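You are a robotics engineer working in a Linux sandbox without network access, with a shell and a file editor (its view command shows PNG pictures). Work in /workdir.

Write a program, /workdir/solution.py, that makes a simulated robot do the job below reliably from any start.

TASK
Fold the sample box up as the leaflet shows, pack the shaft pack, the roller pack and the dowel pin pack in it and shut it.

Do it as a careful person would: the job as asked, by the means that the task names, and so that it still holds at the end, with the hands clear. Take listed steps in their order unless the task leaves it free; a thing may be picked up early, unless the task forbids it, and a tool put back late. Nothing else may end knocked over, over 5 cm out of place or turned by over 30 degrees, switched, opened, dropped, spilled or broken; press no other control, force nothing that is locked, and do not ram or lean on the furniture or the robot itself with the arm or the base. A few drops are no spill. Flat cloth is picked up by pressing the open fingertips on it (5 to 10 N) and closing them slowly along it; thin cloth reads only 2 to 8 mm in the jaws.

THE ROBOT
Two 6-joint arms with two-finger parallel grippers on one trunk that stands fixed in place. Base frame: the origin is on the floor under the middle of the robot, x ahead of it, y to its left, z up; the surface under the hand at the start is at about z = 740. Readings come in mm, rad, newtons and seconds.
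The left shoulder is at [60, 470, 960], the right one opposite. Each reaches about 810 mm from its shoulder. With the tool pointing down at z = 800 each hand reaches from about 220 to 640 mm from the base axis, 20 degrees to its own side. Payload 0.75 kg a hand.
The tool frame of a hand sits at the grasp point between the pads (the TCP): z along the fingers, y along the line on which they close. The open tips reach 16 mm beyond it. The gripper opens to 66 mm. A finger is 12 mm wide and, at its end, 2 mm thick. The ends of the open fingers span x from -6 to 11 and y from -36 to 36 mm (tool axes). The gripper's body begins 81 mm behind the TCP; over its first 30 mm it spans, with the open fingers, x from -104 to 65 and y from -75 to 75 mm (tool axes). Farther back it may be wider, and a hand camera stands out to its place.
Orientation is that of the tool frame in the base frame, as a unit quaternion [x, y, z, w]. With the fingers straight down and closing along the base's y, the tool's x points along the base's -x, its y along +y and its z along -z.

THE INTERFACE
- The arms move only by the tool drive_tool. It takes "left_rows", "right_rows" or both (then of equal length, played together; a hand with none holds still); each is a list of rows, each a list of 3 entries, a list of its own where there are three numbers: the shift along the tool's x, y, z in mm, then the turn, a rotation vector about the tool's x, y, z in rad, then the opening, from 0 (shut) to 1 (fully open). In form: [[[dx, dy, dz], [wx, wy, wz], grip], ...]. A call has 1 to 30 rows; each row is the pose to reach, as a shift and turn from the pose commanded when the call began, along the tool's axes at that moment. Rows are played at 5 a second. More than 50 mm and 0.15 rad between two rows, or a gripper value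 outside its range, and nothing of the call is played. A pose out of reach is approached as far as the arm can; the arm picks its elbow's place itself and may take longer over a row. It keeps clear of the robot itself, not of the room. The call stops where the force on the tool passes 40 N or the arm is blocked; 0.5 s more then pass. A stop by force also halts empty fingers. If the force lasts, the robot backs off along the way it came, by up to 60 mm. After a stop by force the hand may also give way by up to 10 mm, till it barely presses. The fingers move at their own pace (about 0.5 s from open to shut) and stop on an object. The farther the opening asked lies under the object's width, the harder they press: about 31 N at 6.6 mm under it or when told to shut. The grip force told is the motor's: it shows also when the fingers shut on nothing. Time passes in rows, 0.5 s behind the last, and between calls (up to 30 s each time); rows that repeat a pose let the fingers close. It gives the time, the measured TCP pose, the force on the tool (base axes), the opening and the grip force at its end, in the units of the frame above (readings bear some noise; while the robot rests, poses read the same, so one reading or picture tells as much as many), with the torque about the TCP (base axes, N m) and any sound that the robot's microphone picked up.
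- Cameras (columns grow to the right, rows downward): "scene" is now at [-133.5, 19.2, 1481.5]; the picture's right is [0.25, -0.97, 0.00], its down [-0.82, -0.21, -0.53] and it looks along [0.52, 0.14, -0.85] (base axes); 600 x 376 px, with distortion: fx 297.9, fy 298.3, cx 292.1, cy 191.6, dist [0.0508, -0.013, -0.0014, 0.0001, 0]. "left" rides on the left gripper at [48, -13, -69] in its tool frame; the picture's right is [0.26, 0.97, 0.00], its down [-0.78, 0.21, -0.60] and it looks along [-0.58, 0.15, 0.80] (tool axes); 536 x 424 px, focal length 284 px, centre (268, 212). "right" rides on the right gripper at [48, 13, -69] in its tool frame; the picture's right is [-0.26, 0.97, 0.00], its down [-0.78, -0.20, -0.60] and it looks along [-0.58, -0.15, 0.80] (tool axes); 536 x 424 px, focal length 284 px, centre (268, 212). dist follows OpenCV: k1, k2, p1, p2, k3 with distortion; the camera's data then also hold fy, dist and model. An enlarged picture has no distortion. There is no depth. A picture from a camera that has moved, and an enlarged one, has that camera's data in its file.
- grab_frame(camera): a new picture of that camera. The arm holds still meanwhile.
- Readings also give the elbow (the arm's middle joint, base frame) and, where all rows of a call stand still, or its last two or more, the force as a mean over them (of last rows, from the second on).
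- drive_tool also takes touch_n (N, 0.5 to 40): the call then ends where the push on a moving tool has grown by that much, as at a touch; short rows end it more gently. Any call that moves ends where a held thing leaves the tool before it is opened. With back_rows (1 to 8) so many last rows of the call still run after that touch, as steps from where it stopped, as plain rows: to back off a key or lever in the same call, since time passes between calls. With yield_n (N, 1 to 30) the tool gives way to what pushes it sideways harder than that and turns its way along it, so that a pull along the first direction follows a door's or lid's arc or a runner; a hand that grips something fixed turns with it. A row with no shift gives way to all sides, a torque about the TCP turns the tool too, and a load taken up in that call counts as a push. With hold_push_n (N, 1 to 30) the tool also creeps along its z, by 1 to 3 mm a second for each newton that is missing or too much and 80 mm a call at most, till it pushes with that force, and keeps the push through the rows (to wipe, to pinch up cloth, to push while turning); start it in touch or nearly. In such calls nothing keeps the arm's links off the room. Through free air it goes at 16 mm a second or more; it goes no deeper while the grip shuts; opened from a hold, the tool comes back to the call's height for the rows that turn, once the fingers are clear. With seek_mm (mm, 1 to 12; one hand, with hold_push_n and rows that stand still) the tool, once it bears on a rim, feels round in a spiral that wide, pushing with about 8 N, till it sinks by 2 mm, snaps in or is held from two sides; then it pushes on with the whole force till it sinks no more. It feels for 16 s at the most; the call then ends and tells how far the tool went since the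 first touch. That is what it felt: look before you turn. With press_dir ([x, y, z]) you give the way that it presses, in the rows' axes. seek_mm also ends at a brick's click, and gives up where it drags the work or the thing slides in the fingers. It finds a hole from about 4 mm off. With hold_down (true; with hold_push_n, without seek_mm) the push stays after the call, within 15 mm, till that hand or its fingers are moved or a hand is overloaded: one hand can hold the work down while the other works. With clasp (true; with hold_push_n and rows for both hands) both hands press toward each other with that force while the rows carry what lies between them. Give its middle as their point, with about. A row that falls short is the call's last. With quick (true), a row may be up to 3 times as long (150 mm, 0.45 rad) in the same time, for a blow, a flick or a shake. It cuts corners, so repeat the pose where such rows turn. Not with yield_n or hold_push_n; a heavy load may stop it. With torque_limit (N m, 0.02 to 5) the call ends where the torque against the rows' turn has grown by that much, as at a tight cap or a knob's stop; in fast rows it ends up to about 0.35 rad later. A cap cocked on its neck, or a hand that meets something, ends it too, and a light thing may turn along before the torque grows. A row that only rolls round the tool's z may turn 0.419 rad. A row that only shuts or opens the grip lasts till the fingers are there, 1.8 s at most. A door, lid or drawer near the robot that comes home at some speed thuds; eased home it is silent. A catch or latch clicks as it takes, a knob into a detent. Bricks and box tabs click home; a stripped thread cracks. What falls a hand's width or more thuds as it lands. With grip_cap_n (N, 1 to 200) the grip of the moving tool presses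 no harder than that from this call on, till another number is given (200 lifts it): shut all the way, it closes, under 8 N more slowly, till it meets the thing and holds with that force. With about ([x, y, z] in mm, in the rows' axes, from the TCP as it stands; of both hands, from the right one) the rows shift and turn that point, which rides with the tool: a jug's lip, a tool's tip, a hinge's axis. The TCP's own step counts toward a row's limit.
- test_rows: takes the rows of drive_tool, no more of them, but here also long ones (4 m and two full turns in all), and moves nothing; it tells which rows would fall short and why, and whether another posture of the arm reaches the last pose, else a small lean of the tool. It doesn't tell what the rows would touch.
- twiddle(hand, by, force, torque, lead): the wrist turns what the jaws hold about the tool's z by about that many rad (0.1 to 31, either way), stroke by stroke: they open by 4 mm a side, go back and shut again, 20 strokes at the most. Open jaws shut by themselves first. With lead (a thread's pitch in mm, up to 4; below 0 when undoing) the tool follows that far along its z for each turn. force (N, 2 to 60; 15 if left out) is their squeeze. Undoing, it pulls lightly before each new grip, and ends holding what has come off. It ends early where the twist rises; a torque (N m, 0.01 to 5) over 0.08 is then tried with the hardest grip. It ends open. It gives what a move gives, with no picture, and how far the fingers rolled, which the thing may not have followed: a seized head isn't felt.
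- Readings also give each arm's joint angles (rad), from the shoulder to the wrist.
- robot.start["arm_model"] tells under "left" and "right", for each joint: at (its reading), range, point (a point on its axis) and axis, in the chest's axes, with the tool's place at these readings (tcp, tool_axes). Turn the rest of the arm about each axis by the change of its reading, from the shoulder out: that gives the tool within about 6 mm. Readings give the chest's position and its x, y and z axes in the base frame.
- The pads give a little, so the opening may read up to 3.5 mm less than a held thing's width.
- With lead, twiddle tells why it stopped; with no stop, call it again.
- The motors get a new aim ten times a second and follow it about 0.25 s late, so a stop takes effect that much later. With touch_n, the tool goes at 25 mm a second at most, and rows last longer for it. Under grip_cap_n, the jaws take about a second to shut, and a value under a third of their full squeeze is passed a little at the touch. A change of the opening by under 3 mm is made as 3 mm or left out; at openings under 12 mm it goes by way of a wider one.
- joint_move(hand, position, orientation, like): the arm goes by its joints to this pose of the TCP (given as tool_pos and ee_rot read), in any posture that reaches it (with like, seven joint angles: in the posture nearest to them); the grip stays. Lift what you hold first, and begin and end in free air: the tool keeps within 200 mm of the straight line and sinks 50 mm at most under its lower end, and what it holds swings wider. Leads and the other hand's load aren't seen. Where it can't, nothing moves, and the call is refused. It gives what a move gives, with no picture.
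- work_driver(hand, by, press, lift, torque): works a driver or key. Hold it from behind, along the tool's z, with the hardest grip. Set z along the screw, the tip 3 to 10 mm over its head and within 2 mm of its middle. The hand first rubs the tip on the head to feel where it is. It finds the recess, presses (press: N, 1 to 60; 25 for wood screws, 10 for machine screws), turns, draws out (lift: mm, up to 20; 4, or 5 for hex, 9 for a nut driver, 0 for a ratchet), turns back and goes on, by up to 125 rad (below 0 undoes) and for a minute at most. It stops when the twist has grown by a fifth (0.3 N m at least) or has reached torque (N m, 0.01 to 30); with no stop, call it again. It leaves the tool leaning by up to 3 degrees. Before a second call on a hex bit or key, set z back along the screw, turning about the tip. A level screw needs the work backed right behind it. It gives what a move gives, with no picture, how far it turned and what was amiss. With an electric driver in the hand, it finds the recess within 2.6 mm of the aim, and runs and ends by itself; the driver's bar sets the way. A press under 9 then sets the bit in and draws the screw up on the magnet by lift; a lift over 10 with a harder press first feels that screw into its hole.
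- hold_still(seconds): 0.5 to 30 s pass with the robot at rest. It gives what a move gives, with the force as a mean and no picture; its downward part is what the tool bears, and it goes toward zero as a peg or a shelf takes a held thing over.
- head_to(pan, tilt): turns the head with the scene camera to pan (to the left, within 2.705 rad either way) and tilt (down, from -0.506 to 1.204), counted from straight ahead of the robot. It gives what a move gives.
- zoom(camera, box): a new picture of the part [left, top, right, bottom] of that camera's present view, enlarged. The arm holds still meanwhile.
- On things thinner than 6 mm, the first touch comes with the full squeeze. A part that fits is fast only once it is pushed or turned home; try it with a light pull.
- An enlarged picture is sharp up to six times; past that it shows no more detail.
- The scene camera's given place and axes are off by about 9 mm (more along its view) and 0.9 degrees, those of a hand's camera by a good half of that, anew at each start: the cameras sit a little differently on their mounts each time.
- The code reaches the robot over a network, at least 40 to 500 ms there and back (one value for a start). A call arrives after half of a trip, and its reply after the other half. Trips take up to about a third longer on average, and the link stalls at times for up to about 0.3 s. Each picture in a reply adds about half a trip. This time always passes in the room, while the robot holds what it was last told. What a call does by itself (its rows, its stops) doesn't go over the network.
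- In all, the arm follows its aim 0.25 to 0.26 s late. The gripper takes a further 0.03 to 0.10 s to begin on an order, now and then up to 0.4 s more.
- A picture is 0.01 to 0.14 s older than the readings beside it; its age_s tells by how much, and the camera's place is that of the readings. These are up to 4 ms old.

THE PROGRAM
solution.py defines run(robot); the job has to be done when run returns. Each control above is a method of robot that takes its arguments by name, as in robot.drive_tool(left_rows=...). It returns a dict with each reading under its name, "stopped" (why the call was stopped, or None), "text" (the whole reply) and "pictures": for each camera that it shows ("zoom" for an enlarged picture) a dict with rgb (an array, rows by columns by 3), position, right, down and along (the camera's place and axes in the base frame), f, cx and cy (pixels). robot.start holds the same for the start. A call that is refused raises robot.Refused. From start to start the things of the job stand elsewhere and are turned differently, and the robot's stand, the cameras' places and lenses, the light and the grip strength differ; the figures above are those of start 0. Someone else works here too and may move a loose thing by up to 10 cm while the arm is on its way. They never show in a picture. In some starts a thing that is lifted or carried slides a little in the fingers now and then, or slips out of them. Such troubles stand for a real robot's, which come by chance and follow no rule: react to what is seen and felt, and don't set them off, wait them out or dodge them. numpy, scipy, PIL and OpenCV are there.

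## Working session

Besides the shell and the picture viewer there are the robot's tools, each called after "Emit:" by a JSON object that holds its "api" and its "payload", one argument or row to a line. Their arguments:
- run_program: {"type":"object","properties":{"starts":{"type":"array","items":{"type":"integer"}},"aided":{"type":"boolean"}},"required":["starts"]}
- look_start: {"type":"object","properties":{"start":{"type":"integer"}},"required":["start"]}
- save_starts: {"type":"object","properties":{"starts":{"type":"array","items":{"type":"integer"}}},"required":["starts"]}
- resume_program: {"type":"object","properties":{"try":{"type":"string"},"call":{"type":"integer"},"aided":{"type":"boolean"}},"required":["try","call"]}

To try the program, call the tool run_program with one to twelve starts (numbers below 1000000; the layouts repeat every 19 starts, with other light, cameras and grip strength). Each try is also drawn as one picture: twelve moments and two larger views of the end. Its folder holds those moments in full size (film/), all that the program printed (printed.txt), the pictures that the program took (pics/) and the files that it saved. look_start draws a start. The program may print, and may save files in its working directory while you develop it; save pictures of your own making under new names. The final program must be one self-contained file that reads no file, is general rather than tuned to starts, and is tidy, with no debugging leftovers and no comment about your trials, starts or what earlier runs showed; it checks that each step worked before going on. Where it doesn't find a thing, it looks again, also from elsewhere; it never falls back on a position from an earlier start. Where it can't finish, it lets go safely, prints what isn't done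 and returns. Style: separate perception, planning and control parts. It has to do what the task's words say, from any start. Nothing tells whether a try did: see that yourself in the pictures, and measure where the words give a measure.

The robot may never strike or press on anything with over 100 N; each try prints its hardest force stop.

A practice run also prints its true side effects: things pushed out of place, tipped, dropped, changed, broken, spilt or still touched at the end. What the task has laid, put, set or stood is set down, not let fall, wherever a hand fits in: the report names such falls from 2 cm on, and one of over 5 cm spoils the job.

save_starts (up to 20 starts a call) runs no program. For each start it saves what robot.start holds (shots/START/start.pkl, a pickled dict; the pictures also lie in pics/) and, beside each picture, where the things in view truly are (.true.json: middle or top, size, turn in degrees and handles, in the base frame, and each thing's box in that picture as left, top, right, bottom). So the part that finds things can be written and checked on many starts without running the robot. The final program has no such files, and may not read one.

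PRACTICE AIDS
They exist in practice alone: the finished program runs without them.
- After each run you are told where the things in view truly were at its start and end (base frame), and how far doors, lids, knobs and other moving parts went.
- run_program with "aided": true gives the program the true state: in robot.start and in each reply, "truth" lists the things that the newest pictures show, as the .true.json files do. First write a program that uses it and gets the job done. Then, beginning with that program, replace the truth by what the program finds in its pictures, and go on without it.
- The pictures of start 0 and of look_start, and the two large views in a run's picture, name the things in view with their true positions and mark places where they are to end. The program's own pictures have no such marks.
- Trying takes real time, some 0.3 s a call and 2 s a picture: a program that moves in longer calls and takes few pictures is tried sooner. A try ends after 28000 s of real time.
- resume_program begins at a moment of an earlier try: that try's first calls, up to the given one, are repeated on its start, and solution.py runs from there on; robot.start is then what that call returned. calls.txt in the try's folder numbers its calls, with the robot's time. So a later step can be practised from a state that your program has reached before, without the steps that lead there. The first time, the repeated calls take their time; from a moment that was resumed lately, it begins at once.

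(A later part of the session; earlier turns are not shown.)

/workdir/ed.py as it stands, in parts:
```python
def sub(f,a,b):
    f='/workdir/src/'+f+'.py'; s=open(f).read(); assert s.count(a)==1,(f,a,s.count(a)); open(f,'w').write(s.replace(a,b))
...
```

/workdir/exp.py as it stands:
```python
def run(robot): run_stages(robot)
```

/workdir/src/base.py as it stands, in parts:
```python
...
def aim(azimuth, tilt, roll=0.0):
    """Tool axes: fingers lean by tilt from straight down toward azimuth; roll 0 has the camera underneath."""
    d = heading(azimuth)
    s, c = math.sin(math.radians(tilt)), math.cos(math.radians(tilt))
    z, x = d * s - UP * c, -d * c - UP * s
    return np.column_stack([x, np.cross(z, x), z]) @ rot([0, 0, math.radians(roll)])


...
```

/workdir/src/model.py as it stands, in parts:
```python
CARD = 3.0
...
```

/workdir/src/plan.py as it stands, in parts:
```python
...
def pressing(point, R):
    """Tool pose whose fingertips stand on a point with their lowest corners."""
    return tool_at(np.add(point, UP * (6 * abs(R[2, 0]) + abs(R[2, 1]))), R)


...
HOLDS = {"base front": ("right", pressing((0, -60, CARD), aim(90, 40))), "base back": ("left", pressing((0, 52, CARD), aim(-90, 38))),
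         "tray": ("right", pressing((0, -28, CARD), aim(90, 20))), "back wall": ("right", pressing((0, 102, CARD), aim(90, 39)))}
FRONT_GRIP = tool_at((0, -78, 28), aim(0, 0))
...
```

```bash
cd /workdir && cat src/vision.py; cat dry.py
```

```text
def without_cast(rgb):
    """The picture with its greys made neutral."""
    few = rgb[::4, ::4]
    grey = few[(few.min(-1) > 0.8 * few.max(-1)) & (few.max(-1) > 45)]
    return rgb / np.median(grey / grey.mean(1, keepdims=True), 0) if len(grey) > 300 else rgb


class Camera:
    """A picture with its lens and its pose (camera frame: x right, y down, z along the view)."""

    def __init__(self, picture):
        self.rgb, self.hand, self.q = picture["rgb"], None, None
        axes = np.column_stack([picture["right"], picture["down"], picture["along"]])
        self.T = pose(Rotation.from_matrix(axes).as_matrix(), picture["position"])
        self.f = np.array([picture["f"], picture.get("fy", picture["f"])])
        self.c = np.array([picture["cx"], picture["cy"]])
        self.dist = picture.get("dist")
        self.size = np.array(self.rgb.shape[1::-1])
        self.smooth = without_cast(cv2.GaussianBlur(self.rgb.astype(np.float32), (0, 0), 0.7))
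        self.brown = self.smooth[..., 0] - self.smooth[..., 2]
        self.blocked = np.zeros(self.rgb.shape[:2], np.uint8)

    def pixels(self, q):
        """Pixels of points given in the camera frame."""
        n = q[..., :2] / np.maximum(q[..., 2:], 1.0)
        if self.dist is not None:
            k1, k2, p1, p2, k3 = self.dist
            x, y = n[..., 0], n[..., 1]
            r2 = np.minimum(x * x + y * y, 2.5)
            g = 1 + k1 * r2 + k2 * r2 ** 2 + k3 * r2 ** 3
            n = np.stack([x * g + 2 * p1 * x * y + p2 * (r2 + 2 * x * x), y * g + p1 * (r2 + 2 * y * y) + 2 * p2 * x * y], -1)
        return n * self.f + self.c - 0.5

    def project(self, points, T=None):
        return self.pixels(apply(inv(self.T if T is None else T), points))

    def on_level(self, px, T, z):
        """The points at height z that these pixels show."""
        K = np.array([[self.f[0], 0, self.c[0] - 0.5], [0, self.f[1], self.c[1] - 0.5], [0, 0, 1]])
        n = cv2.undistortPoints(np.asarray(px, float)[:, None], K, None if self.dist is None else np.array(self.dist, float))[:, 0]
        rays = np.pad(n, ((0, 0), (0, 1)), constant_values=1) @ T[:3, :3].T
        return T[:3, 3] + rays * (z - T[2, 3]) / np.minimum(rays[:, 2:], -0.05)

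    def outline(self, q):
        """The outline in the picture of a convex body, its corners given in the camera frame."""
        near = 8.0
        front, rear = q[q[:, 2] >= near], q[q[:, 2] < near]
        if not len(front):
            return np.full((3, 1, 2), -100, np.int32)
        cuts = [a + (b - a) * (a[2] - near) / (a[2] - b[2]) for a in front for b in rear]
        return cv2.convexHull(np.clip(np.round(self.pixels(np.vstack([front] + cuts))), -2e4, 2e4).astype(np.int32))

    def block(self, q, grow):
        """Marks a convex body as hiding what lies behind it."""
        hull = self.outline(q)
        cv2.fillConvexPoly(self.blocked, hull, 1)
        cv2.polylines(self.blocked, [hull], True, 1, 2 * int(grow) + 1)

    def open_at(self, px):
        """Which of these pixels lie in the picture with nothing in the way."""
        return (px > 3).all(-1) & (px < self.size - 4).all(-1) & (sample(self.blocked, np.atleast_2d(px)[None])[0] == 0)


def sample(image, px):
    px = np.asarray(px, np.float32)
    return cv2.remap(image, px[..., 0], px[..., 1], cv2.INTER_LINEAR, borderMode=cv2.BORDER_REPLICATE)


def delta(x):
    return pose(rot(x[3:6]), x[:3])


def edge_strength(brown, px, normal, reach, width):
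    """How much the card's colour ends at each offset along the normals: rows of values from 0 to 1."""
    offsets = np.arange(-reach - width, reach + width + 0.01, 0.5)
    along = normal[:, ::-1] * [1, -1]
    spots = px[:, None] + offsets[None, :, None] * normal[:, None]
    profile = sum(sample(brown, spots + k * along[:, None]) for k in (-1.5, 0, 1.5)) / 3
    n = int(2 * width)
    total = np.cumsum(np.pad(profile, ((0, 0), (1, 0))), 1)
    means = (total[:, n:] - total[:, :-n]) / n
    inside, outside = means[:, :-n - 1], means[:, n + 1:]
    return offsets[n:-n], np.clip((inside - outside) / (np.abs(inside) + 14), 0, 1) * np.clip(inside / 18, 0, 1)


def card_colour(rgb):
    """1 where a pixel has the card's colour, -1 where it is grey."""
    return np.clip(((rgb[..., 0] - rgb[..., 2]) / (rgb.max(-1) + 8) - 0.2) * 10, -1, 1)


def silhouette(cam, T, frames):
    """The pixels that the card covers, seen by the camera at T in the box frame."""
    mask, to_camera = np.zeros_like(cam.blocked), inv(T)
    for name, frame in frames.items():
        cv2.fillConvexPoly(mask, cam.outline(apply(to_camera @ frame, PANELS[name].corners)), 1)
    return mask


def rim_contrast(cam, T, frames, panel):
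    """Mean contrast across a panel's raised cut edges, where the camera would see them against other card."""
    own = RIM_PANEL == panel
    points = apply(frames[panel], RIM_POINT[own] + UP * CARD / 2)
    px = cam.project(points, T)
    along = cam.project(points + RIM_ALONG[own] @ frames[panel][:3, :3].T, T) - px
    length = np.linalg.norm(along, axis=1, keepdims=True) + 1e-9
    scale = cam.f[0] / np.maximum(apply(inv(T), points)[:, 2:], 25)
    across = along[:, ::-1] * [1, -1] / length * scale
    profile = sample(cam.smooth, px[:, None] + np.linspace(-4, 4, 17)[:, None] * across[:, None])
    red = profile[:, 2:-2, 0] + 12
    contrast = np.minimum(1 - red.min(1) / red.max(1), 0.35) * (card_colour(profile[:, [0, -1]]).min(1) > 0)
    weight = (length / scale)[:, 0] * cam.open_at(px) * (points[:, 2] > 15) * ~hidden_by_card(T[:3, 3], points, RIM_PANEL[own], frames)
    return float(contrast @ weight / (weight.sum() + 2))


def visible_rim(cam, T, frames):
    """The rim samples that the camera (at T in the box frame) sees against the table: their indices and places on the flat blank."""
    F = np.array(list(frames.values()))[RIM_INDEX]
    eye = T[:3, 3]
    middle = np.einsum("nij,nj->ni", F[:, :3, :3], RIM_POINT + [0, 0, CARD / 2]) + F[:, :3, 3]
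    view = eye - middle
    facing = (view * F[:, :3, 2]).sum(1) / np.linalg.norm(view, axis=1)
    flat = RIM_POINT + np.outer(facing > 0, [0, 0, CARD])
    points = np.einsum("nij,nj->ni", F[:, :3, :3], flat) + F[:, :3, 3]
    q = apply(inv(T), points)
    beyond = cam.project(points + 4 * np.einsum("nij,nj->ni", F[:, :3, :3], RIM_OUT), T)
    bare = (sample(silhouette(cam, T, frames), beyond[None])[0] == 0) | (RIM_PANEL == "base")
    index = np.flatnonzero((np.abs(facing) > 0.12) & (q[:, 2] > 25) & cam.open_at(cam.pixels(q)) & bare)
    index = index[~hidden_by_card(eye, points[index], RIM_PANEL[index], frames)]
    return index, flat[index]


def rim_pixels(cam, T, frames, index, flat):
    F = np.array(list(frames.values()))[RIM_INDEX[index]]
    return cam.project(np.einsum("nij,nj->ni", F[:, :3, :3], flat) + F[:, :3, 3], T)


def fit_rim(cam, state, root, scales=(5, 3, 2, 1.3, 1.0, 1.0)):
    """Fits y (prior: zero, covariance root @ root.T) so that the model's rim meets the card's edges in the picture.

    state(y) gives the camera's pose in the box frame and the crease angles."""
    size = len(root)
    unit_steps = np.linalg.norm(root, axis=1) * 0.01
    z = np.zeros(size)
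    for scale in (None,) + tuple(scales):
        y = root @ z
        T, angles = state(y)
        frames = fold(angles)
        index, flat = visible_rim(cam, T, frames)
        if len(index) < 8:
            return None
        px = rim_pixels(cam, T, frames, index, flat)
        along = rim_pixels(cam, T, frames, index, flat + RIM_ALONG[index]) - px
        out = rim_pixels(cam, T, frames, index, flat + RIM_OUT[index]) - px
        length = np.linalg.norm(along, axis=1, keepdims=True) + 1e-9
        normal = along[:, ::-1] * [1, -1] / length
        normal *= np.sign((normal * out).sum(1, keepdims=True))
        share = np.minimum(length[:, 0] * 1.25, 1.0)
        columns = []
        for k, h in enumerate(unit_steps):
            moved, bent = state(y + np.eye(size)[k] * h)
            nudged = rim_pixels(cam, moved, frames if bent == angles else fold(bent), index, flat)
            columns.append(((nudged - px) * normal).sum(1) / h)
        J = np.column_stack(columns) @ root
        if scale is None:
            reach = int(np.clip(2.5 * np.percentile(np.linalg.norm(J, axis=1), 90), 12, 80))
            z = search_rim(J, share, *edge_strength(cam.brown, px, normal, reach, 2.5))
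            continue
        offsets, strength = edge_strength(cam.brown, px, normal, math.ceil(3 * scale), 1.5 if scale < 3 else 2.5)
        step = np.zeros(size)
        for _ in range(5):
            p = strength ** 3 * np.exp(-0.5 * ((offsets - (J @ step)[:, None]) / scale) ** 2)
            mass = p.sum(1)
            target = (p * offsets).sum(1) / (mass + 1e-9)
            hit = share * mass / (mass + 0.02)
            H = J.T @ (J * hit[:, None]) / (2 * scale ** 2) + np.eye(size)
            step = np.linalg.solve(H, J.T @ (hit * target) / (2 * scale ** 2) - z)
        z = z + step
    return dict(y=root @ z, cov=root @ np.linalg.inv(H) @ root.T, surprise=float(z @ z), score=hit.sum() / share.sum(), count=hit.sum())


def search_rim(J, share, offsets, strength):
    """Evolves random guesses (in units of the prior's spread) toward the best overall match."""
    size, rng = J.shape[1], np.random.default_rng(0)
    guesses = np.vstack([np.zeros(size), rng.normal(size=(1500, size))])
    rows = np.arange(len(J))
    for blur in (12, 8, 5, 3, 2):
        kernel = np.exp(-0.5 * (np.arange(-4 * blur, 4 * blur + 1) / (2.0 * blur)) ** 2)
        wide = np.pad(strength, ((0, 0), (4 * blur, 4 * blur)))
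        field = np.max([wide[:, k:k + len(offsets)] * w for k, w in list(enumerate(kernel))[::max(1, blur // 3)]], 0)
        field[:, [0, -1]] = 0
        columns = np.clip(np.round((guesses @ J.T - offsets[0]) * 2).astype(int), 0, len(offsets) - 1)
        merit = np.minimum(field, 0.5)[rows, columns] @ share - 0.25 * (guesses ** 2).sum(1)
        best = guesses[np.argsort(-merit)[:40]]
        width = np.linalg.cholesky(np.linalg.inv(J.T @ J / len(J) / (0.7 * blur) ** 2 * size / 2 + 4 * np.eye(size)))
        guesses = np.vstack([best, best[rng.integers(0, 40, 900) * rng.integers(0, 41, 900) // 40] + rng.normal(size=(900, size)) @ width.T])
    return best[0]


class World:
    """One Kalman filter over the box's pose, its creases, the arms' joint offsets and the cameras' mounts."""

    BOX, SCENE = slice(0, 6), slice(6, 12)
    ARM = {"left": slice(12, 25), "right": slice(25, 38)}
    FOLDS = slice(38, 38 + len(CREASES))

    def __init__(self):
        arm = [0.012, 0.012, 0.012, 0.035, 0.035, 0.045] + [4.0] * 3 + [0.007] * 3 + [0.004]
        spread = [300, 300, 0.1, 2e-4, 2e-4, 1.0] + [7, 7, 10, 0.012, 0.012, 0.012] + arm + arm + [0.05] * len(CREASES)
        self.x = np.zeros(len(spread))
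        self.P = np.diag(np.square(spread))
        self.x[2] = TABLE
        self.packs, self.leaflet, self.table_end = {}, None, None

    def box(self, x=None):
        x = self.x if x is None else x
        return pose(rot(UP * x[5]) @ rot([x[3], x[4], 0]), x[:3])

    def angles(self, x=None):
        return dict(zip(CREASES, (self.x if x is None else x)[self.FOLDS].tolist()))

    def at(self, u, v, z=0.0):
        return apply(self.box(), (u, v, z))

    def floor(self, x, y):
        """Height of what lies flat at a place: the card, or else the table."""
        spot = apply(inv(self.box()), [(x, y, TABLE + CARD / 2)])
        return TABLE + CARD * (card_distance(spot, self.angles()) < 1)

    def angle(self, crease):
        return self.angles()[crease]

    def sigma(self, crease):
        k = self.FOLDS.start + CREASES.index(crease)
        return math.sqrt(self.P[k, k])

    def reset(self, k, value, spread):
        self.x[k] = value
        self.P[k, :] = self.P[:, k] = 0
        self.P[k, k] = spread ** 2

    def expect(self, **creases):
        """Sets what is believed of creases that were moved: name=(degrees, spread)."""
        for name, (value, spread) in creases.items():
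            self.reset(self.FOLDS.start + CREASES.index(name), value, spread)

    def place(self, T, mm, degrees):
        """Sets what is believed of the box's pose after it may have moved."""
        for k, value, spread in ((0, T[0, 3], mm), (1, T[1, 3], mm), (5, math.atan2(T[1, 0], T[0, 0]), math.radians(degrees))):
            self.reset(k, value, spread)

    def nudge(self, mm=2.0, degrees=1.0):
        self.place(self.box(), mm, degrees)

    def joint_error(self, hand, q, x=None):
        """What has to be added to the joint readings to get the true angles."""
        p = (self.x if x is None else x)[self.ARM[hand]]
        error = p[:6].copy()
        error[1] += p[12] * (0.75 * math.sin(q[1] + CRANK) + 0.35 * math.sin(q[1] + q[2]) - 0.85)
        return error

    def tool(self, hand, q, read, x=None):
        """True tool pose from the joint angles and the tool pose that were read."""
        return forward(hand, q + self.joint_error(hand, q, x))[0] @ inv(forward(hand, q)[0]) @ read

    def camera(self, cam, x=None):
        x = self.x if x is None else x
        if cam.hand is None:
            return cam.T @ delta(x[self.SCENE])
        return self.tool(cam.hand, cam.q, cam.T, x) @ delta(x[self.ARM[cam.hand]][6:12])

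    def likeliest(self, cam, crease, candidates, by_outline=False):
        """The candidate angle at which a panel's edges show best, or at which the whole box covers the card's colour best."""
        T, angles = inv(self.box()) @ self.camera(cam), self.angles()
        shapes = [fold({**angles, crease: a}) for a in candidates]
        if by_outline:
            card = card_colour(cam.smooth) * (cam.blocked == 0)
            scores = [card[silhouette(cam, T, frames) > 0].sum() for frames in shapes]
        else:
            scores = [rim_contrast(cam, T, frames, crease) for frames in shapes]
        return float(candidates[int(np.argmax(scores))])

    def see_box(self, cam):
        """Fits the box in a picture and takes the result in, if enough of the rim was found."""
        T0, angles = inv(self.box()) @ self.camera(cam), self.x[self.FOLDS].copy()
        free = np.flatnonzero(np.diag(self.P)[self.FOLDS] > 0.01)

        def observed(x):
            D = inv(T0) @ inv(self.box(x)) @ self.camera(cam, x)
            return np.r_[D[:3, 3], rotvec(D[:3, :3]), (x[self.FOLDS] - angles)[free]]

        def state(y):
            bent = angles.copy()
            bent[free] += y[6:]
            return T0 @ delta(y), dict(zip(CREASES, bent.tolist()))

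        H = self.jacobian(observed)
        noise = [0.5] * 3 + [0.0015] * 3 if cam.hand else [0.3] * 3 + [0.0004] * 3
        S = H @ self.P @ H.T + np.diag(np.square(noise + [0.3] * len(free)))
        fit = fit_rim(cam, state, np.linalg.cholesky(S))
        if fit is None or fit["score"] < 0.5 or fit["count"] < 12:
            return None
        K = self.P @ H.T @ np.linalg.inv(S)
        self.x = self.x + K @ fit["y"]
        self.P = self.P - K @ (S - fit["cov"]) @ K.T
        self.P = (self.P + self.P.T) / 2
        return fit

    def jacobian(self, function):
        base = function(self.x)
        return np.column_stack([(function(self.x + step) - base) / 1e-4 for step in np.eye(len(self.x)) * 1e-4])
"""dry run of solution.py: ideal arms, reports joint margins and clearances per call. usage: dry.py start [v]"""
import sys,os,pickle,json,glob,time
import numpy as np
from scipy.spatial import cKDTree
S=int(sys.argv[1]); V=len(sys.argv)>2
os.makedirs(f'/tmp/dry{S}',exist_ok=True); src=open('/workdir/solution.py').read(); os.chdir(f'/tmp/dry{S}')
G={};exec(compile(src,'solution.py','exec'),G);globals().update({k:v for k,v in G.items() if k not in('print','__name__')})
start=pickle.load(open(f'/workdir/shots/{S}/start.pkl','rb'))
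TR={t['name']:t for t in json.load(open(f'/workdir/shots/{S}/pics/000_scene.true.json'))['things']}
ROOMS={0:(652,400,724,-4,-348),1:(672,454,624,44,-340),2:(604,512,568,100,-440),3:(652,392,536,-4,-432),4:(616,488,596,80,-288),5:(485,493,536,76,-384),6:(670,350,744,-56,-464),7:(746,270,764,-144,-492),8:(748,568,648,164,-316),9:(604,464,696,60,-372),10:(592,432,572,8,-552),11:(655,396,680,-20,-400),12:(700,400,700,-20,-448),13:(528,532,572,115,-372),14:(700,400,700,-20,-452),15:(700,400,700,-20,-436),16:(656,556,552,156,-356),17:(615,350,720,-56,-432),18:(524,436,648,42,-308)}
BODY=np.vstack([surface(b,8) for b in HAND_BODY])
def fingers(w): return np.vstack([surface(finger_corners(s,w)[4*k:4*k+8][[4,0,6,2,5,1,7,3]][[0,1,4,5,2,3,6,7]],6) for s in(1,-1) for k in range(3)])
_F={}
def fing(w):
    w=round(w)
    if w not in _F: _F[w]=fingers(w)
    return _F[w]
def links(h,q):
    p=forward(h,q)[1];t=np.linspace(0,1,15)[:,None]
    return np.vstack([p[1]+(p[2]-p[1])*t,p[2]+(p[3]-p[2])*t])
def card_dist(W,pts):
    out={};fr=fold(W.angles())
    for n,p in PANELS.items():
        q=apply(inv(W.box()@fr[n]),pts);a=(q[:,:2]@p.normals.T-p.offsets).max(1);b=np.abs(q[:,2]-1.5)-1.5
        out[n]=np.where((a<0)&(b<0),np.maximum(a,b),np.hypot(np.maximum(a,0),np.maximum(b,0))).min()
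    return out
def where():
    f=sys._getframe(2)
    while f.f_code.co_name in('go','settle','g','play','jump','travel','rise','check','approach'): f=f.f_back
    return f'{f.f_code.co_name}:{f.f_lineno}'
SEEN=set();CUR=[None]
def check(C,states,tag,extra={}):
    rep=dict(extra);W=C.world
    def low(k,v,lim):
        if v<lim: rep[k]=min(rep.get(k,1e9),round(v))
    for st in states:
        P={}
        for h in HANDS:
            a=C.arms[h];q,w=st.get(h,(a.q,a.width));T=forward(h,q)[0];P[h]=(apply(T,BODY),apply(T,fing(w)),links(h,q))
            if h in st:
                both=np.vstack(P[h][:2])
                low('margin',100*min((q-LIMITS[:,0]).min(),(LIMITS[:,1]-q).min(),q[2]-CRANK-0.15),2);low('pitch',np.degrees(abs(q[4])),8)
                low('table',P[h][0][:,2].min()-TABLE,10);low('trunk',np.maximum(both[:,0]-142,both[:,2]-920).min(),5);low('leaf',J.room.off_leaflet(both),8)
                if W.x[0]>0 and both[:,2].min()<TABLE+260:
                    for n,d in card_dist(W,P[h][0]).items(): low('body-'+n,d,6)
                    if 'jump' in tag:
                        for n,d in card_dist(W,P[h][1]).items(): low('fing-'+n,d,12)
                for n,p in W.packs.items():
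                    if n!=CUR[0] or 'jump' in tag: low(n,p.distance(both).min(),3)
        A,B=[np.vstack(P[h][:2]) for h in HANDS]
        if np.linalg.norm(A.mean(0)-B.mean(0))<520: low('hands',cKDTree(A).query(B)[0].min(),15);low('arms',min(cKDTree(P['left'][2]).query(B)[0].min(),cKDTree(P['right'][2]).query(A)[0].min())-45,5)
    if where().startswith(('swing_lid','tuck_flap')): rep={k:v for k,v in rep.items() if not k.startswith('body')}
    if rep: print('  !',where(),tag,rep)
def body_gap(T):
    p=apply(T,BODY); p=p[p[:,2]<880]
    return p[:,0].min()-178 if len(p) else 99
class R:
    Refused=KeyError
    def __init__(s): s.start=start
    def __getattr__(s,n): return lambda **k: dict(start,stopped=None,pictures={})
CLK=[0]
def setarm(C,h,q,w):
    a=C.arms[h];a.q=q.copy();a.read=forward(h,q)[0];a.width=w
def play(C,paths,step=30.0,spin=0.11,hold=0,trimmed=False,**o):
    rows=C.rows(paths,step,spin,hold,trimmed);n=len(next(iter(rows.values())));CLK[0]+=n*0.2+0.9
    def width(r): return max(r['step'].width,C.world.packs[CUR[0]].size[1]) if CUR[0] else r['step'].width
    check(C,[{h:(rows[h][i]['wanted'],width(rows[h][i])) for h in rows} for i in sorted({*range(0,n,2),n-1})],'go '+'+'.join(rows))
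    for h in rows:
        m=min(min((q-LIMITS[:,0]).min(),(LIMITS[:,1]-q).min()) for q in [r['driven'] for r in rows[h]])
        b=min(body_gap(r['command']) for r in rows[h])
        if m<0.015 or b<3: print('  !',where(),'DRIVEN',h,round(m*100),'body',round(b))
    for h in rows: vars(C.arms[h]).update(rows[h][-1]);setarm(C,h,rows[h][-1]['wanted'],width(rows[h][-1]))
def jump(C,h,T):
    a=C.arms[h];q=C.readings_for(h,T);CLK[0]+=3
    check(C,[{h:(a.q+(q-a.q)*t,a.width)} for t in np.linspace(0,1,9)],'jump '+h,{'swing':round(np.degrees(abs(q-a.q).max()))} if abs(q-a.q).max()>2.8 else {})
    a.command,a.wanted,a.driven=forward(h,q)[0],q,q;a.step=Step(T,force=np.zeros(3)).after(a.step);setarm(C,h,q,a.width)
Control.play,Control.jump=play,jump
Control.take=(lambda old: lambda s,r: old(s,r) if not hasattr(s,'reply') else None)(Control.take)
def find_box(E,spread=0):
    if E.world.x[0]==0: b=TR['sample box'];E.world.place(on_table(*b['centre'][:2],b['yaw']),1,1)
    return True
def see_box(E,name,**d):
    W=E.world;CLK[0]+=0.6;W.expect(**{k:(19 if v==10 and k!='front' else v,1) for k,v in W.angles().items() if W.sigma(k)>1});return True
def see_room(E): r=ROOMS[S];E.world.leaflet=np.array(r[:4],float).reshape(2,2);E.world.table_end=r[4]
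def see_packs(E,names):
    for n in names: E.world.packs[n]=Pack(on_table(*np.add(TR[n]['centre'][:2],eval(os.environ.get('OFF','0,0'))),TR[n]['yaw']),PACKS[n])
    return []
Eyes.find_box,Eyes.see_box,Eyes.see_room,Eyes.see_packs=find_box,see_box,see_room,see_packs
Eyes.picture=Eyes.box_picture=lambda *a,**k:None;Eyes.note_pack=lambda E,c,n,*a,**k:E.world.packs[n]
def pz(T): return np.round([*T[:2,3],yaw_of(T)]).astype(int).tolist()
@wrap(Hands,'seat_front')
def g(old,H): old(H);H.world.expect(front=(90,.05),top=(79,.05),inner=(101,.05))
@wrap(Hands,'shove')
def g(old,H,*a): print('  shove',a[0],pz(a[1]),round(np.degrees(np.arccos(-a[1][2,2]))));old(H,*a)
@wrap(Job,'move_pack')
def g(old,J,name,goal,*a):
    CUR[0]=name;p=pz(J.world.packs[name].pose);old(J,name,goal,*a);CUR[0]=None
    if V or goal[2,3]==TABLE: print('  move',name[:3],p,'->',pz(goal),LAST[0])
LAST=[None]
@wrap(Room,'transfer')
def g(old,R,name,goal,l):
    r=old(R,name,goal,l)
    if r is None: return r
    T=inv(R.world.packs[name].pose)@r[0];LAST[0]=(np.round(np.degrees(np.arcsin([T[0,2],T[2,1],T[0,1]]))).astype(int).tolist(),int(r[3]),round(gap(r[0],r[1])[0]),can_lift('right',r[1]));return r
@wrap(Hands,'put_pack')
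def g(old,H,*a):
    old(H,*a);CUR[0]=None
@wrap(Room,'stand')
def g(old,R,stages):
    t=time.time();T,st=old(R,stages);print('  stand',pz(T),st,round(R.ease(T,st)),f'{time.time()-t:.0f}s');return T,st
@wrap(Room,'drag_grips')
def g(old,R,a,b):
    r=old(R,a,b)
    if V or len(r)==1: print('  drag',pz(a),pz(b),list(r))
    return r
J=Job(R());print('start',S)
for n,f in J.steps().items():
    f()
    if V: print('==',n,round(CLK[0]))
    if f.__name__==os.environ.get('LAST'): break
    if f.__name__=='look_round' and any(J.unsurveyed.values()): print('  unsurveyed',{h:len(v) for h,v in J.unsurveyed.items()})
print('  sim s',round(CLK[0]))
```

```bash
cd /workdir; cat ed.py t14.py t15.py; ls runs | tail -12
```

```text
def sub(f,a,b):
    f='/workdir/src/'+f+'.py'; s=open(f).read(); assert s.count(a)==1,(f,a,s.count(a)); open(f,'w').write(s.replace(a,b))
def cut(f,a,b,new):
    """replaces from the start of a up to the start of b (None: the end)"""
    f='/workdir/src/'+f+'.py'; s=open(f).read(); assert s.count(a)==1,(f,a,s.count(a)); i=s.index(a); j=len(s) if b is None else s.index(b,i+1); open(f,'w').write(s[:i]+new+s[j:])
from geo import *
import pickle,sys
ims=[]
for f in sys.argv[1:]:
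    d=pickle.load(open(f,'rb')); c=d['cam']; im=c['rgb'].copy()
    cs,_=cv2.findContours(c['blocked'],cv2.RETR_LIST,cv2.CHAIN_APPROX_SIMPLE); cv2.drawContours(im,cs,-1,(255,0,0),1)
    ims.append(cv2.resize(im,(536,424)))
while len(ims)%2: ims.append(ims[0]*0)
cv2.imwrite('m.png',np.vstack([np.hstack(ims[i:i+2]) for i in range(0,len(ims),2)])[:,:,::-1])
from geo import *
import pickle,sys,glob
exec(open('src/dev.py').read().split('def world_state')[1].split('def wrap')[0].join(['def world_state','']))
def load(f):
    d=pickle.load(open(f,'rb')); W=World(); set_world(W,d['world']); return cam_from(d['cam']),W,d['truth']
if __name__=='__main__':
  ims=[]
  for f,name in (('runs/045_start3/d/0071.pkl','roller pack'),('runs/045_start4/d/0056.pkl','dowel pin pack'),('runs/045_start4/d/0084.pkl','roller pack')):
    cam,W,t=load(f); T=W.camera(cam); p=find_pack(cam,T,name,W.floor)
    im=cam.rgb.copy(); im[pack_colour(name,cam.balanced())&(cam.blocked==0)]=(255,0,255)
    if p:
        cv2.polylines(im,[cv2.convexHull(np.round(cam.project(p.corners(),T)).astype(np.int32))],True,(0,255,0)); print(p.pose[:2,3]-t[name]['centre'][:2],p.match,p.seen)
    ims.append(cv2.resize(im[150:310,220:400],None,fx=2,fy=2,interpolation=cv2.INTER_NEAREST))
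  cv2.imwrite('m.png',np.hstack(ims)[:,:,::-1])
045_start3
045_start4
045_start8
046_start8
047_start10
047_start13
047_start4
047_start8
048_start0
048_start16
048_start3
048_start5
```

```bash
cd /workdir && python3 - <<'E'
from ed import *
sub('plan','"tray": ("right", pressing((0, -28, CARD), aim(90, 20)))','"tray": ("right", pressing((0, -25, CARD), aim(90, 13)))')
E
./mk exp.py && time ./dr 0 5
```

```text
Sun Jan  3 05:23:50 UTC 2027
start 0
  move sha [328, -164, -20] -> [322, -274, 0] ([0, 0, 0], 66, 0, np.True_)
  move rol [263, -23, -133] -> [448, -305, 90] ([0, 0, 0], 66, 0, np.True_)
  move dow [365, -27, 38] -> [532, -284, 0] ([0, 0, 0], 66, 15, np.True_)
  stand [416, 131, 7] ['sideR', 'sideL', 'back ears'] 15 2s
  drag [497, 177, 21] [407, 125, 5] ['left']
  stand [403, 4, 3] ['front ears', 'front'] 12 1s
  stand [366, -50, 3] ['packs', 'lid'] 16 0s
  sim s 890
start 5
  unsurveyed {'left': 0, 'right': 1}
  move dow [251, -273, -162] -> [280, -284, 0] ([8, 0, 0], 66, 0, np.True_)
  move rol [259, -85, -133] -> [379, -277, 0] ([8, 0, 0], 66, 0, np.True_)
  move sha [411, -79, -54] -> [526, -274, 0] ([0, 0, 0], 66, 0, np.True_)
  stand [320, 196, 9] ['sideR'] 16 0s
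  stand [427, 53, 21] ['sideL'] 16 0s
  stand [387, -46, 4] ['back ears'] 4 1s
  ! drag:1640 go left+right {'body-earFR': -1}
  stand [393, 14, 8] ['front'] 8 0s
  stand [401, -77, 0] ['wingL', 'flap', 'packs', 'lid'] 16 1s
  sim s 980
real	0m18.596s
user	0m34.419s
sys	0m0.106s
```

Emit:
{"api": "run_program", "payload": {
  "starts": [0,3,10,5],
  "aided": true
}}

```text
start 0: the program ran to its end; ended at 1035 s after 680 calls; force stops 0; side effects: none; picture: runs/049_start0/film.png
truly, at the start (base frame, mm): sample box middle [497.0, 177.0, 741.0], turned 21.0 degrees; shaft pack middle [328.0, -164.0, 752.0], turned -20.0 degrees; sample box inside top [497.0, 178.0, 743.0], turned 21.0 degrees; roller pack middle [263.0, -23.0, 754.0], turned -133.0 degrees; dowel pin pack middle [365.0, -27.0, 750.0], turned 38.0 degrees; sample box left side middle [382.0, 133.0, 741.0], turned to 0.0 degrees (shut 90.0, open 0.0); sample box left front ear middle [420.0, 33.0, 741.0], turned to -0.0 degrees (shut 90.0, open 0.0); sample box left back ear middle [344.0, 234.0, 741.0], turned to 0.0 degrees (shut 90.0, open 0.0); sample box back wall middle [459.0, 278.0, 741.0], turned to -0.0 degrees (shut 90.0, open 0.0); sample box left lid wing middle [317.0, 338.0, 741.0], turned to 0.0 degrees (shut 90.0, open 0.0); sample box inner wall middle [556.0, 20.0, 741.0], turned to -0.0 degrees (shut 90.0, open 0.0); sample box wall top middle [546.0, 47.0, 741.0], turned to -0.0 degrees (shut 90.0, open 0.0); sample box front wall middle [535.0, 75.0, 741.0], turned to -0.0 degrees (shut 90.0, open 0.0); sample box lid middle [423.0, 375.0, 741.0], turned to 0.0 degrees (shut 90.0, open 0.0); sample box right side middle [613.0, 220.0, 741.0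], turned to 0.0 degrees (shut 90.0, open 0.0); sample box right back ear middle [575.0, 321.0, 741.0], turned to 0.0 degrees (shut 90.0, open 0.0)
truly, at the end (base frame, mm): sample box middle [364.0, -48.0, 741.0], turned 3.0 degrees
truly, parts that move: sample box left side turns from 90 (shut) to 0 (open) degrees: 0 at the start, 0 to 159.3 on the way, 89.6 at the end; sample box left front ear turns from 90 (shut) to 0 (open) degrees: -0 at the start, -69.8 to 159 on the way, 89.6 at the end; sample box left back ear turns from 90 (shut) to 0 (open) degrees: 0 at the start, -69.8 to 163.1 on the way, 92.3 at the end; sample box back wall turns from 90 (shut) to 0 (open) degrees: -0 at the start, -0.2 to 90.5 on the way, 87.7 at the end; sample box left lid wing turns from 90 (shut) to 0 (open) degrees: 0 at the start, 0 to 167 on the way, 91.5 at the end; sample box inner wall turns from 90 (shut) to 0 (open) degrees: -0 at the start, -0 to 155 on the way, 102.7 at the end; sample box wall top turns from 90 (shut) to 0 (open) degrees: -0 at the start, -0.2 to 79.4 on the way, 76.4 at the end; sample box front wall turns from 90 (shut) to 0 (open) degrees: -0 at the start, -0.1 to 90.5 on the way, 89.6 at the end

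start 3: the program ran to its end; ended at 1141 s after 699 calls; force stops 0; side effects: samples back is still touched; picture: runs/049_start3/film.png
truly, at the start (base frame, mm): sample box middle [385.0, 99.0, 741.0], turned -24.0 degrees; shaft pack middle [461.0, -165.0, 752.0], turned -92.0 degrees; sample box inside top [385.0, 101.0, 743.0], turned -24.0 degrees; roller pack middle [276.0, -150.0, 754.0], turned -6.0 degrees; dowel pin pack middle [228.0, -235.0, 750.0], turned -16.0 degrees; sample box left side middle [272.0, 149.0, 741.0], turned to 0.0 degrees (shut 90.0, open 0.0); sample box front wall middle [341.0, 0.0, 741.0], turned to -0.0 degrees (shut 90.0, open 0.0); sample box left front ear middle [229.0, 51.0, 741.0], turned to -0.0 degrees (shut 90.0, open 0.0); sample box back wall middle [429.0, 198.0, 741.0], turned to -0.0 degrees (shut 90.0, open 0.0); sample box left back ear middle [316.0, 248.0, 741.0], turned to 0.0 degrees (shut 90.0, open 0.0); sample box wall top middle [328.0, -27.0, 741.0], turned to -0.0 degrees (shut 90.0, open 0.0); sample box inner wall middle [317.0, -54.0, 741.0], turned to -0.0 degrees (shut 90.0, open 0.0); sample box right side middle [497.0, 49.0, 741.0], turned to 0.0 degrees (shut 90.0, open 0.0); sample box right front ear middle [453.0, -49.0, 741.0], turned to -0.0 degrees (shut 90.0, open 0.0); sample box right back ear middle [541.0, 148.0, 741.0], turned to 0.0 degrees (shut 90.0, open 0.0); sample box lid middle [471.0, 292.0, 741.0], turned to 0.0 degrees (shut 90.0, open 0.0)
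truly, at the end (base frame, mm): sample box middle [406.0, 18.0, 775.0], turned 2.0 degrees; shaft pack middle [485.0, -267.0, 752.0], turned -180.0 degrees; sample box inside top [406.0, 20.0, 776.0], turned 2.0 degrees; roller pack middle [358.0, -302.0, 754.0], turned 91.0 degrees; dowel pin pack middle [280.0, -282.0, 750.0], turned 1.0 degrees; sample box back wall middle [403.0, 119.0, 741.0], turned to 24.3 degrees (shut 90.0, open 0.0); sample box left back ear middle [336.0, 100.0, 767.0], turned to 86.5 degrees (shut 90.0, open 0.0); sample box right back ear middle [471.0, 104.0, 767.0], turned to 86.0 degrees (shut 90.0, open 0.0); sample box left lid wing middle [287.0, 222.0, 742.0], turned to 0.1 degrees (shut 90.0, open 0.0); sample box lid middle [400.0, 222.0, 741.0], turned to -0.1 degrees (shut 90.0, open 0.0); sample box left side middle [309.0, 26.0, 799.0], turned to 88.7 degrees (shut 90.0, open 0.0); sample box right side middle [503.0, 32.0, 799.0], turned to 88.8 degrees (shut 90.0, open 0.0); sample box right lid wing middle [490.0, 228.0, 762.0], turned to 95.8 degrees (shut 90.0, open 0.0); sample box lid flap middle [397.0, 319.0, 749.0], turned to 19.2 degrees (shut 90.0, open 0.0); sample box inner wall middle [408.0, -39.0, 831.0], turned to 100.7 degrees (shut 90.0, open 0.0); sample box wall top middle [408.0, -32.0, 856.0], turned to 78.4 degrees (shut 90.0, open 0.0)
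truly, parts that move: sample box left side turns from 90 (shut) to 0 (open) degrees: 0 at the start, 0 to 160 on the way, 88.7 at the end; sample box front wall turns from 90 (shut) to 0 (open) degrees: -0 at the start, -0.1 to 90.6 on the way, 89.6 at the end; sample box left front ear turns from 90 (shut) to 0 (open) degrees: -0 at the start, -74.4 to 162.1 on the way, 89.6 at the end; sample box back wall turns from 90 (shut) to 0 (open) degrees: -0 at the start, -0.5 to 81.3 on the way, 24.3 at the end; sample box left back ear turns from 90 (shut) to 0 (open) degrees: 0 at the start, -74.4 to 162.5 on the way, 86.5 at the end; sample box wall top turns from 90 (shut) to 0 (open) degrees: -0 at the start, -0.4 to 80 on the way, 78.4 at the end; sample box inner wall turns from 90 (shut) to 0 (open) degrees: -0 at the start, -0 to 154.9 on the way, 100.7 at the end; sample box right side turns from 90 (shut) to 0 (open) degrees: 0 at the start, 0 to 160.4 on the way, 88.8 at the end

start 10: the program ran to its end; ended at 1118 s after 721 calls; force stops 4, the hardest at 40 N; side effects: none; picture: runs/049_start10/film.png
truly, at the start (base frame, mm): sample box middle [347.0, 102.0, 741.0], turned -10.0 degrees; shaft pack middle [576.0, -216.0, 752.0], turned 97.0 degrees; sample box inside top [348.0, 104.0, 743.0], turned -10.0 degrees; roller pack middle [481.0, -209.0, 754.0], turned 160.0 degrees; dowel pin pack middle [258.0, -245.0, 750.0], turned -124.0 degrees; sample box back wall middle [366.0, 209.0, 741.0], turned to -0.0 degrees (shut 90.0, open 0.0); sample box left side middle [226.0, 124.0, 741.0], turned to 0.0 degrees (shut 90.0, open 0.0); sample box front wall middle [328.0, -4.0, 741.0], turned to -0.0 degrees (shut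 90.0, open 0.0); sample box right side middle [469.0, 81.0, 741.0], turned to 0.0 degrees (shut 90.0, open 0.0); sample box left back ear middle [245.0, 229.0, 741.0], turned to 0.0 degrees (shut 90.0, open 0.0); sample box wall top middle [323.0, -34.0, 741.0], turned to -0.0 degrees (shut 90.0, open 0.0); sample box left front ear middle [207.0, 18.0, 741.0], turned to -0.0 degrees (shut 90.0, open 0.0); sample box right back ear middle [487.0, 187.0, 741.0], turned to 0.0 degrees (shut 90.0, open 0.0); sample box inner wall middle [318.0, -63.0, 741.0], turned to -0.0 degrees (shut 90.0, open 0.0); sample box right front ear middle [450.0, -25.0, 741.0], turned to -0.0 degrees (shut 90.0, open 0.0); sample box lid middle [384.0, 310.0, 741.0], turned to 0.0 degrees (shut 90.0, open 0.0)
truly, at the end (base frame, mm): sample box middle [377.0, -54.0, 741.0], turned 2.0 degrees; dowel pin pack middle [408.0, -67.0, 753.0], turned -88.0 degrees
truly, parts that move: sample box back wall turns from 90 (shut) to 0 (open) degrees: -0 at the start, -0.5 to 90.5 on the way, 87.7 at the end; sample box left side turns from 90 (shut) to 0 (open) degrees: 0 at the start, 0 to 160.4 on the way, 89.5 at the end; sample box front wall turns from 90 (shut) to 0 (open) degrees: -0 at the start, -0.1 to 90.5 on the way, 89.5 at the end; sample box right side turns from 90 (shut) to 0 (open) degrees: 0 at the start, 0 to 160.8 on the way, 89.5 at the end; sample box left back ear turns from 90 (shut) to 0 (open) degrees: 0 at the start, -73.8 to 161.9 on the way, 89.5 at the end; sample box wall top turns from 90 (shut) to 0 (open) degrees: -0 at the start, -0.3 to 82.5 on the way, 81.1 at the end; sample box left front ear turns from 90 (shut) to 0 (open) degrees: -0 at the start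, -73.9 to 162.5 on the way, 89.6 at the end; sample box right back ear turns from 90 (shut) to 0 (open) degrees: 0 at the start, -72.9 to 160.8 on the way, 90 at the end

start 5: the program ran to its end; ended at 1291 s after 776 calls; force stops 0; side effects: none; picture: runs/049_start5/film.png
truly, at the start (base frame, mm): sample box middle [344.0, 237.0, 741.0], turned 10.0 degrees; shaft pack middle [411.0, -79.0, 752.0], turned -54.0 degrees; sample box inside top [343.0, 239.0, 743.0], turned 10.0 degrees; roller pack middle [259.0, -85.0, 754.0], turned -133.0 degrees; dowel pin pack middle [251.0, -273.0, 750.0], turned -162.0 degrees; sample box inner wall middle [372.0, 72.0, 741.0], turned to -0.0 degrees (shut 90.0, open 0.0); sample box wall top middle [367.0, 101.0, 741.0], turned to -0.0 degrees (shut 90.0, open 0.0); sample box front wall middle [362.0, 130.0, 741.0], turned to -0.0 degrees (shut 90.0, open 0.0); sample box left front ear middle [240.0, 110.0, 741.0], turned to -0.0 degrees (shut 90.0, open 0.0); sample box left side middle [222.0, 216.0, 741.0], turned to 0.0 degrees (shut 90.0, open 0.0); sample box right front ear middle [483.0, 152.0, 741.0], turned to -0.0 degrees (shut 90.0, open 0.0); sample box right side middle [465.0, 258.0, 741.0], turned to 0.0 degrees (shut 90.0, open 0.0); sample box back wall middle [325.0, 344.0, 741.0], turned to -0.0 degrees (shut 90.0, open 0.0); sample box left back ear middle [204.0, 322.0, 741.0], turned to 0.0 degrees (shut 90.0, open 0.0); leaflet middle [606.0, 296.0, 873.0], turned -83.0 degrees; sample box right back ear middle [447.0, 364.0, 741.0], turned to 0.0 degrees (shut 90.0, open 0.0)
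truly, at the end (base frame, mm): sample box middle [430.0, -97.0, 741.0], turned 7.0 degrees; dowel pin pack middle [460.0, -109.0, 753.0], turned -83.0 degrees
truly, parts that move: sample box inner wall turns from 90 (shut) to 0 (open) degrees: -0 at the start, -0 to 154.9 on the way, 102.6 at the end; sample box wall top turns from 90 (shut) to 0 (open) degrees: -0 at the start, -0.1 to 80.4 on the way, 76.5 at the end; sample box front wall turns from 90 (shut) to 0 (open) degrees: -0 at the start, -0.1 to 90.6 on the way, 89.6 at the end; sample box left front ear turns from 90 (shut) to 0 (open) degrees: -0 at the start, -71.6 to 165.9 on the way, 89.6 at the end; sample box left side turns from 90 (shut) to 0 (open) degrees: 0 at the start, 0 to 159.5 on the way, 88.7 at the end; sample box right front ear turns from 90 (shut) to 0 (open) degrees: -0 at the start, -76.1 to 159.5 on the way, 89.6 at the end; sample box right side turns from 90 (shut) to 0 (open) degrees: 0 at the start, 0 to 160.4 on the way, 88.8 at the end; sample box back wall turns from 90 (shut) to 0 (open) degrees: -0 at the start, -0.6 to 90.5 on the way, 86.6 at the end
```

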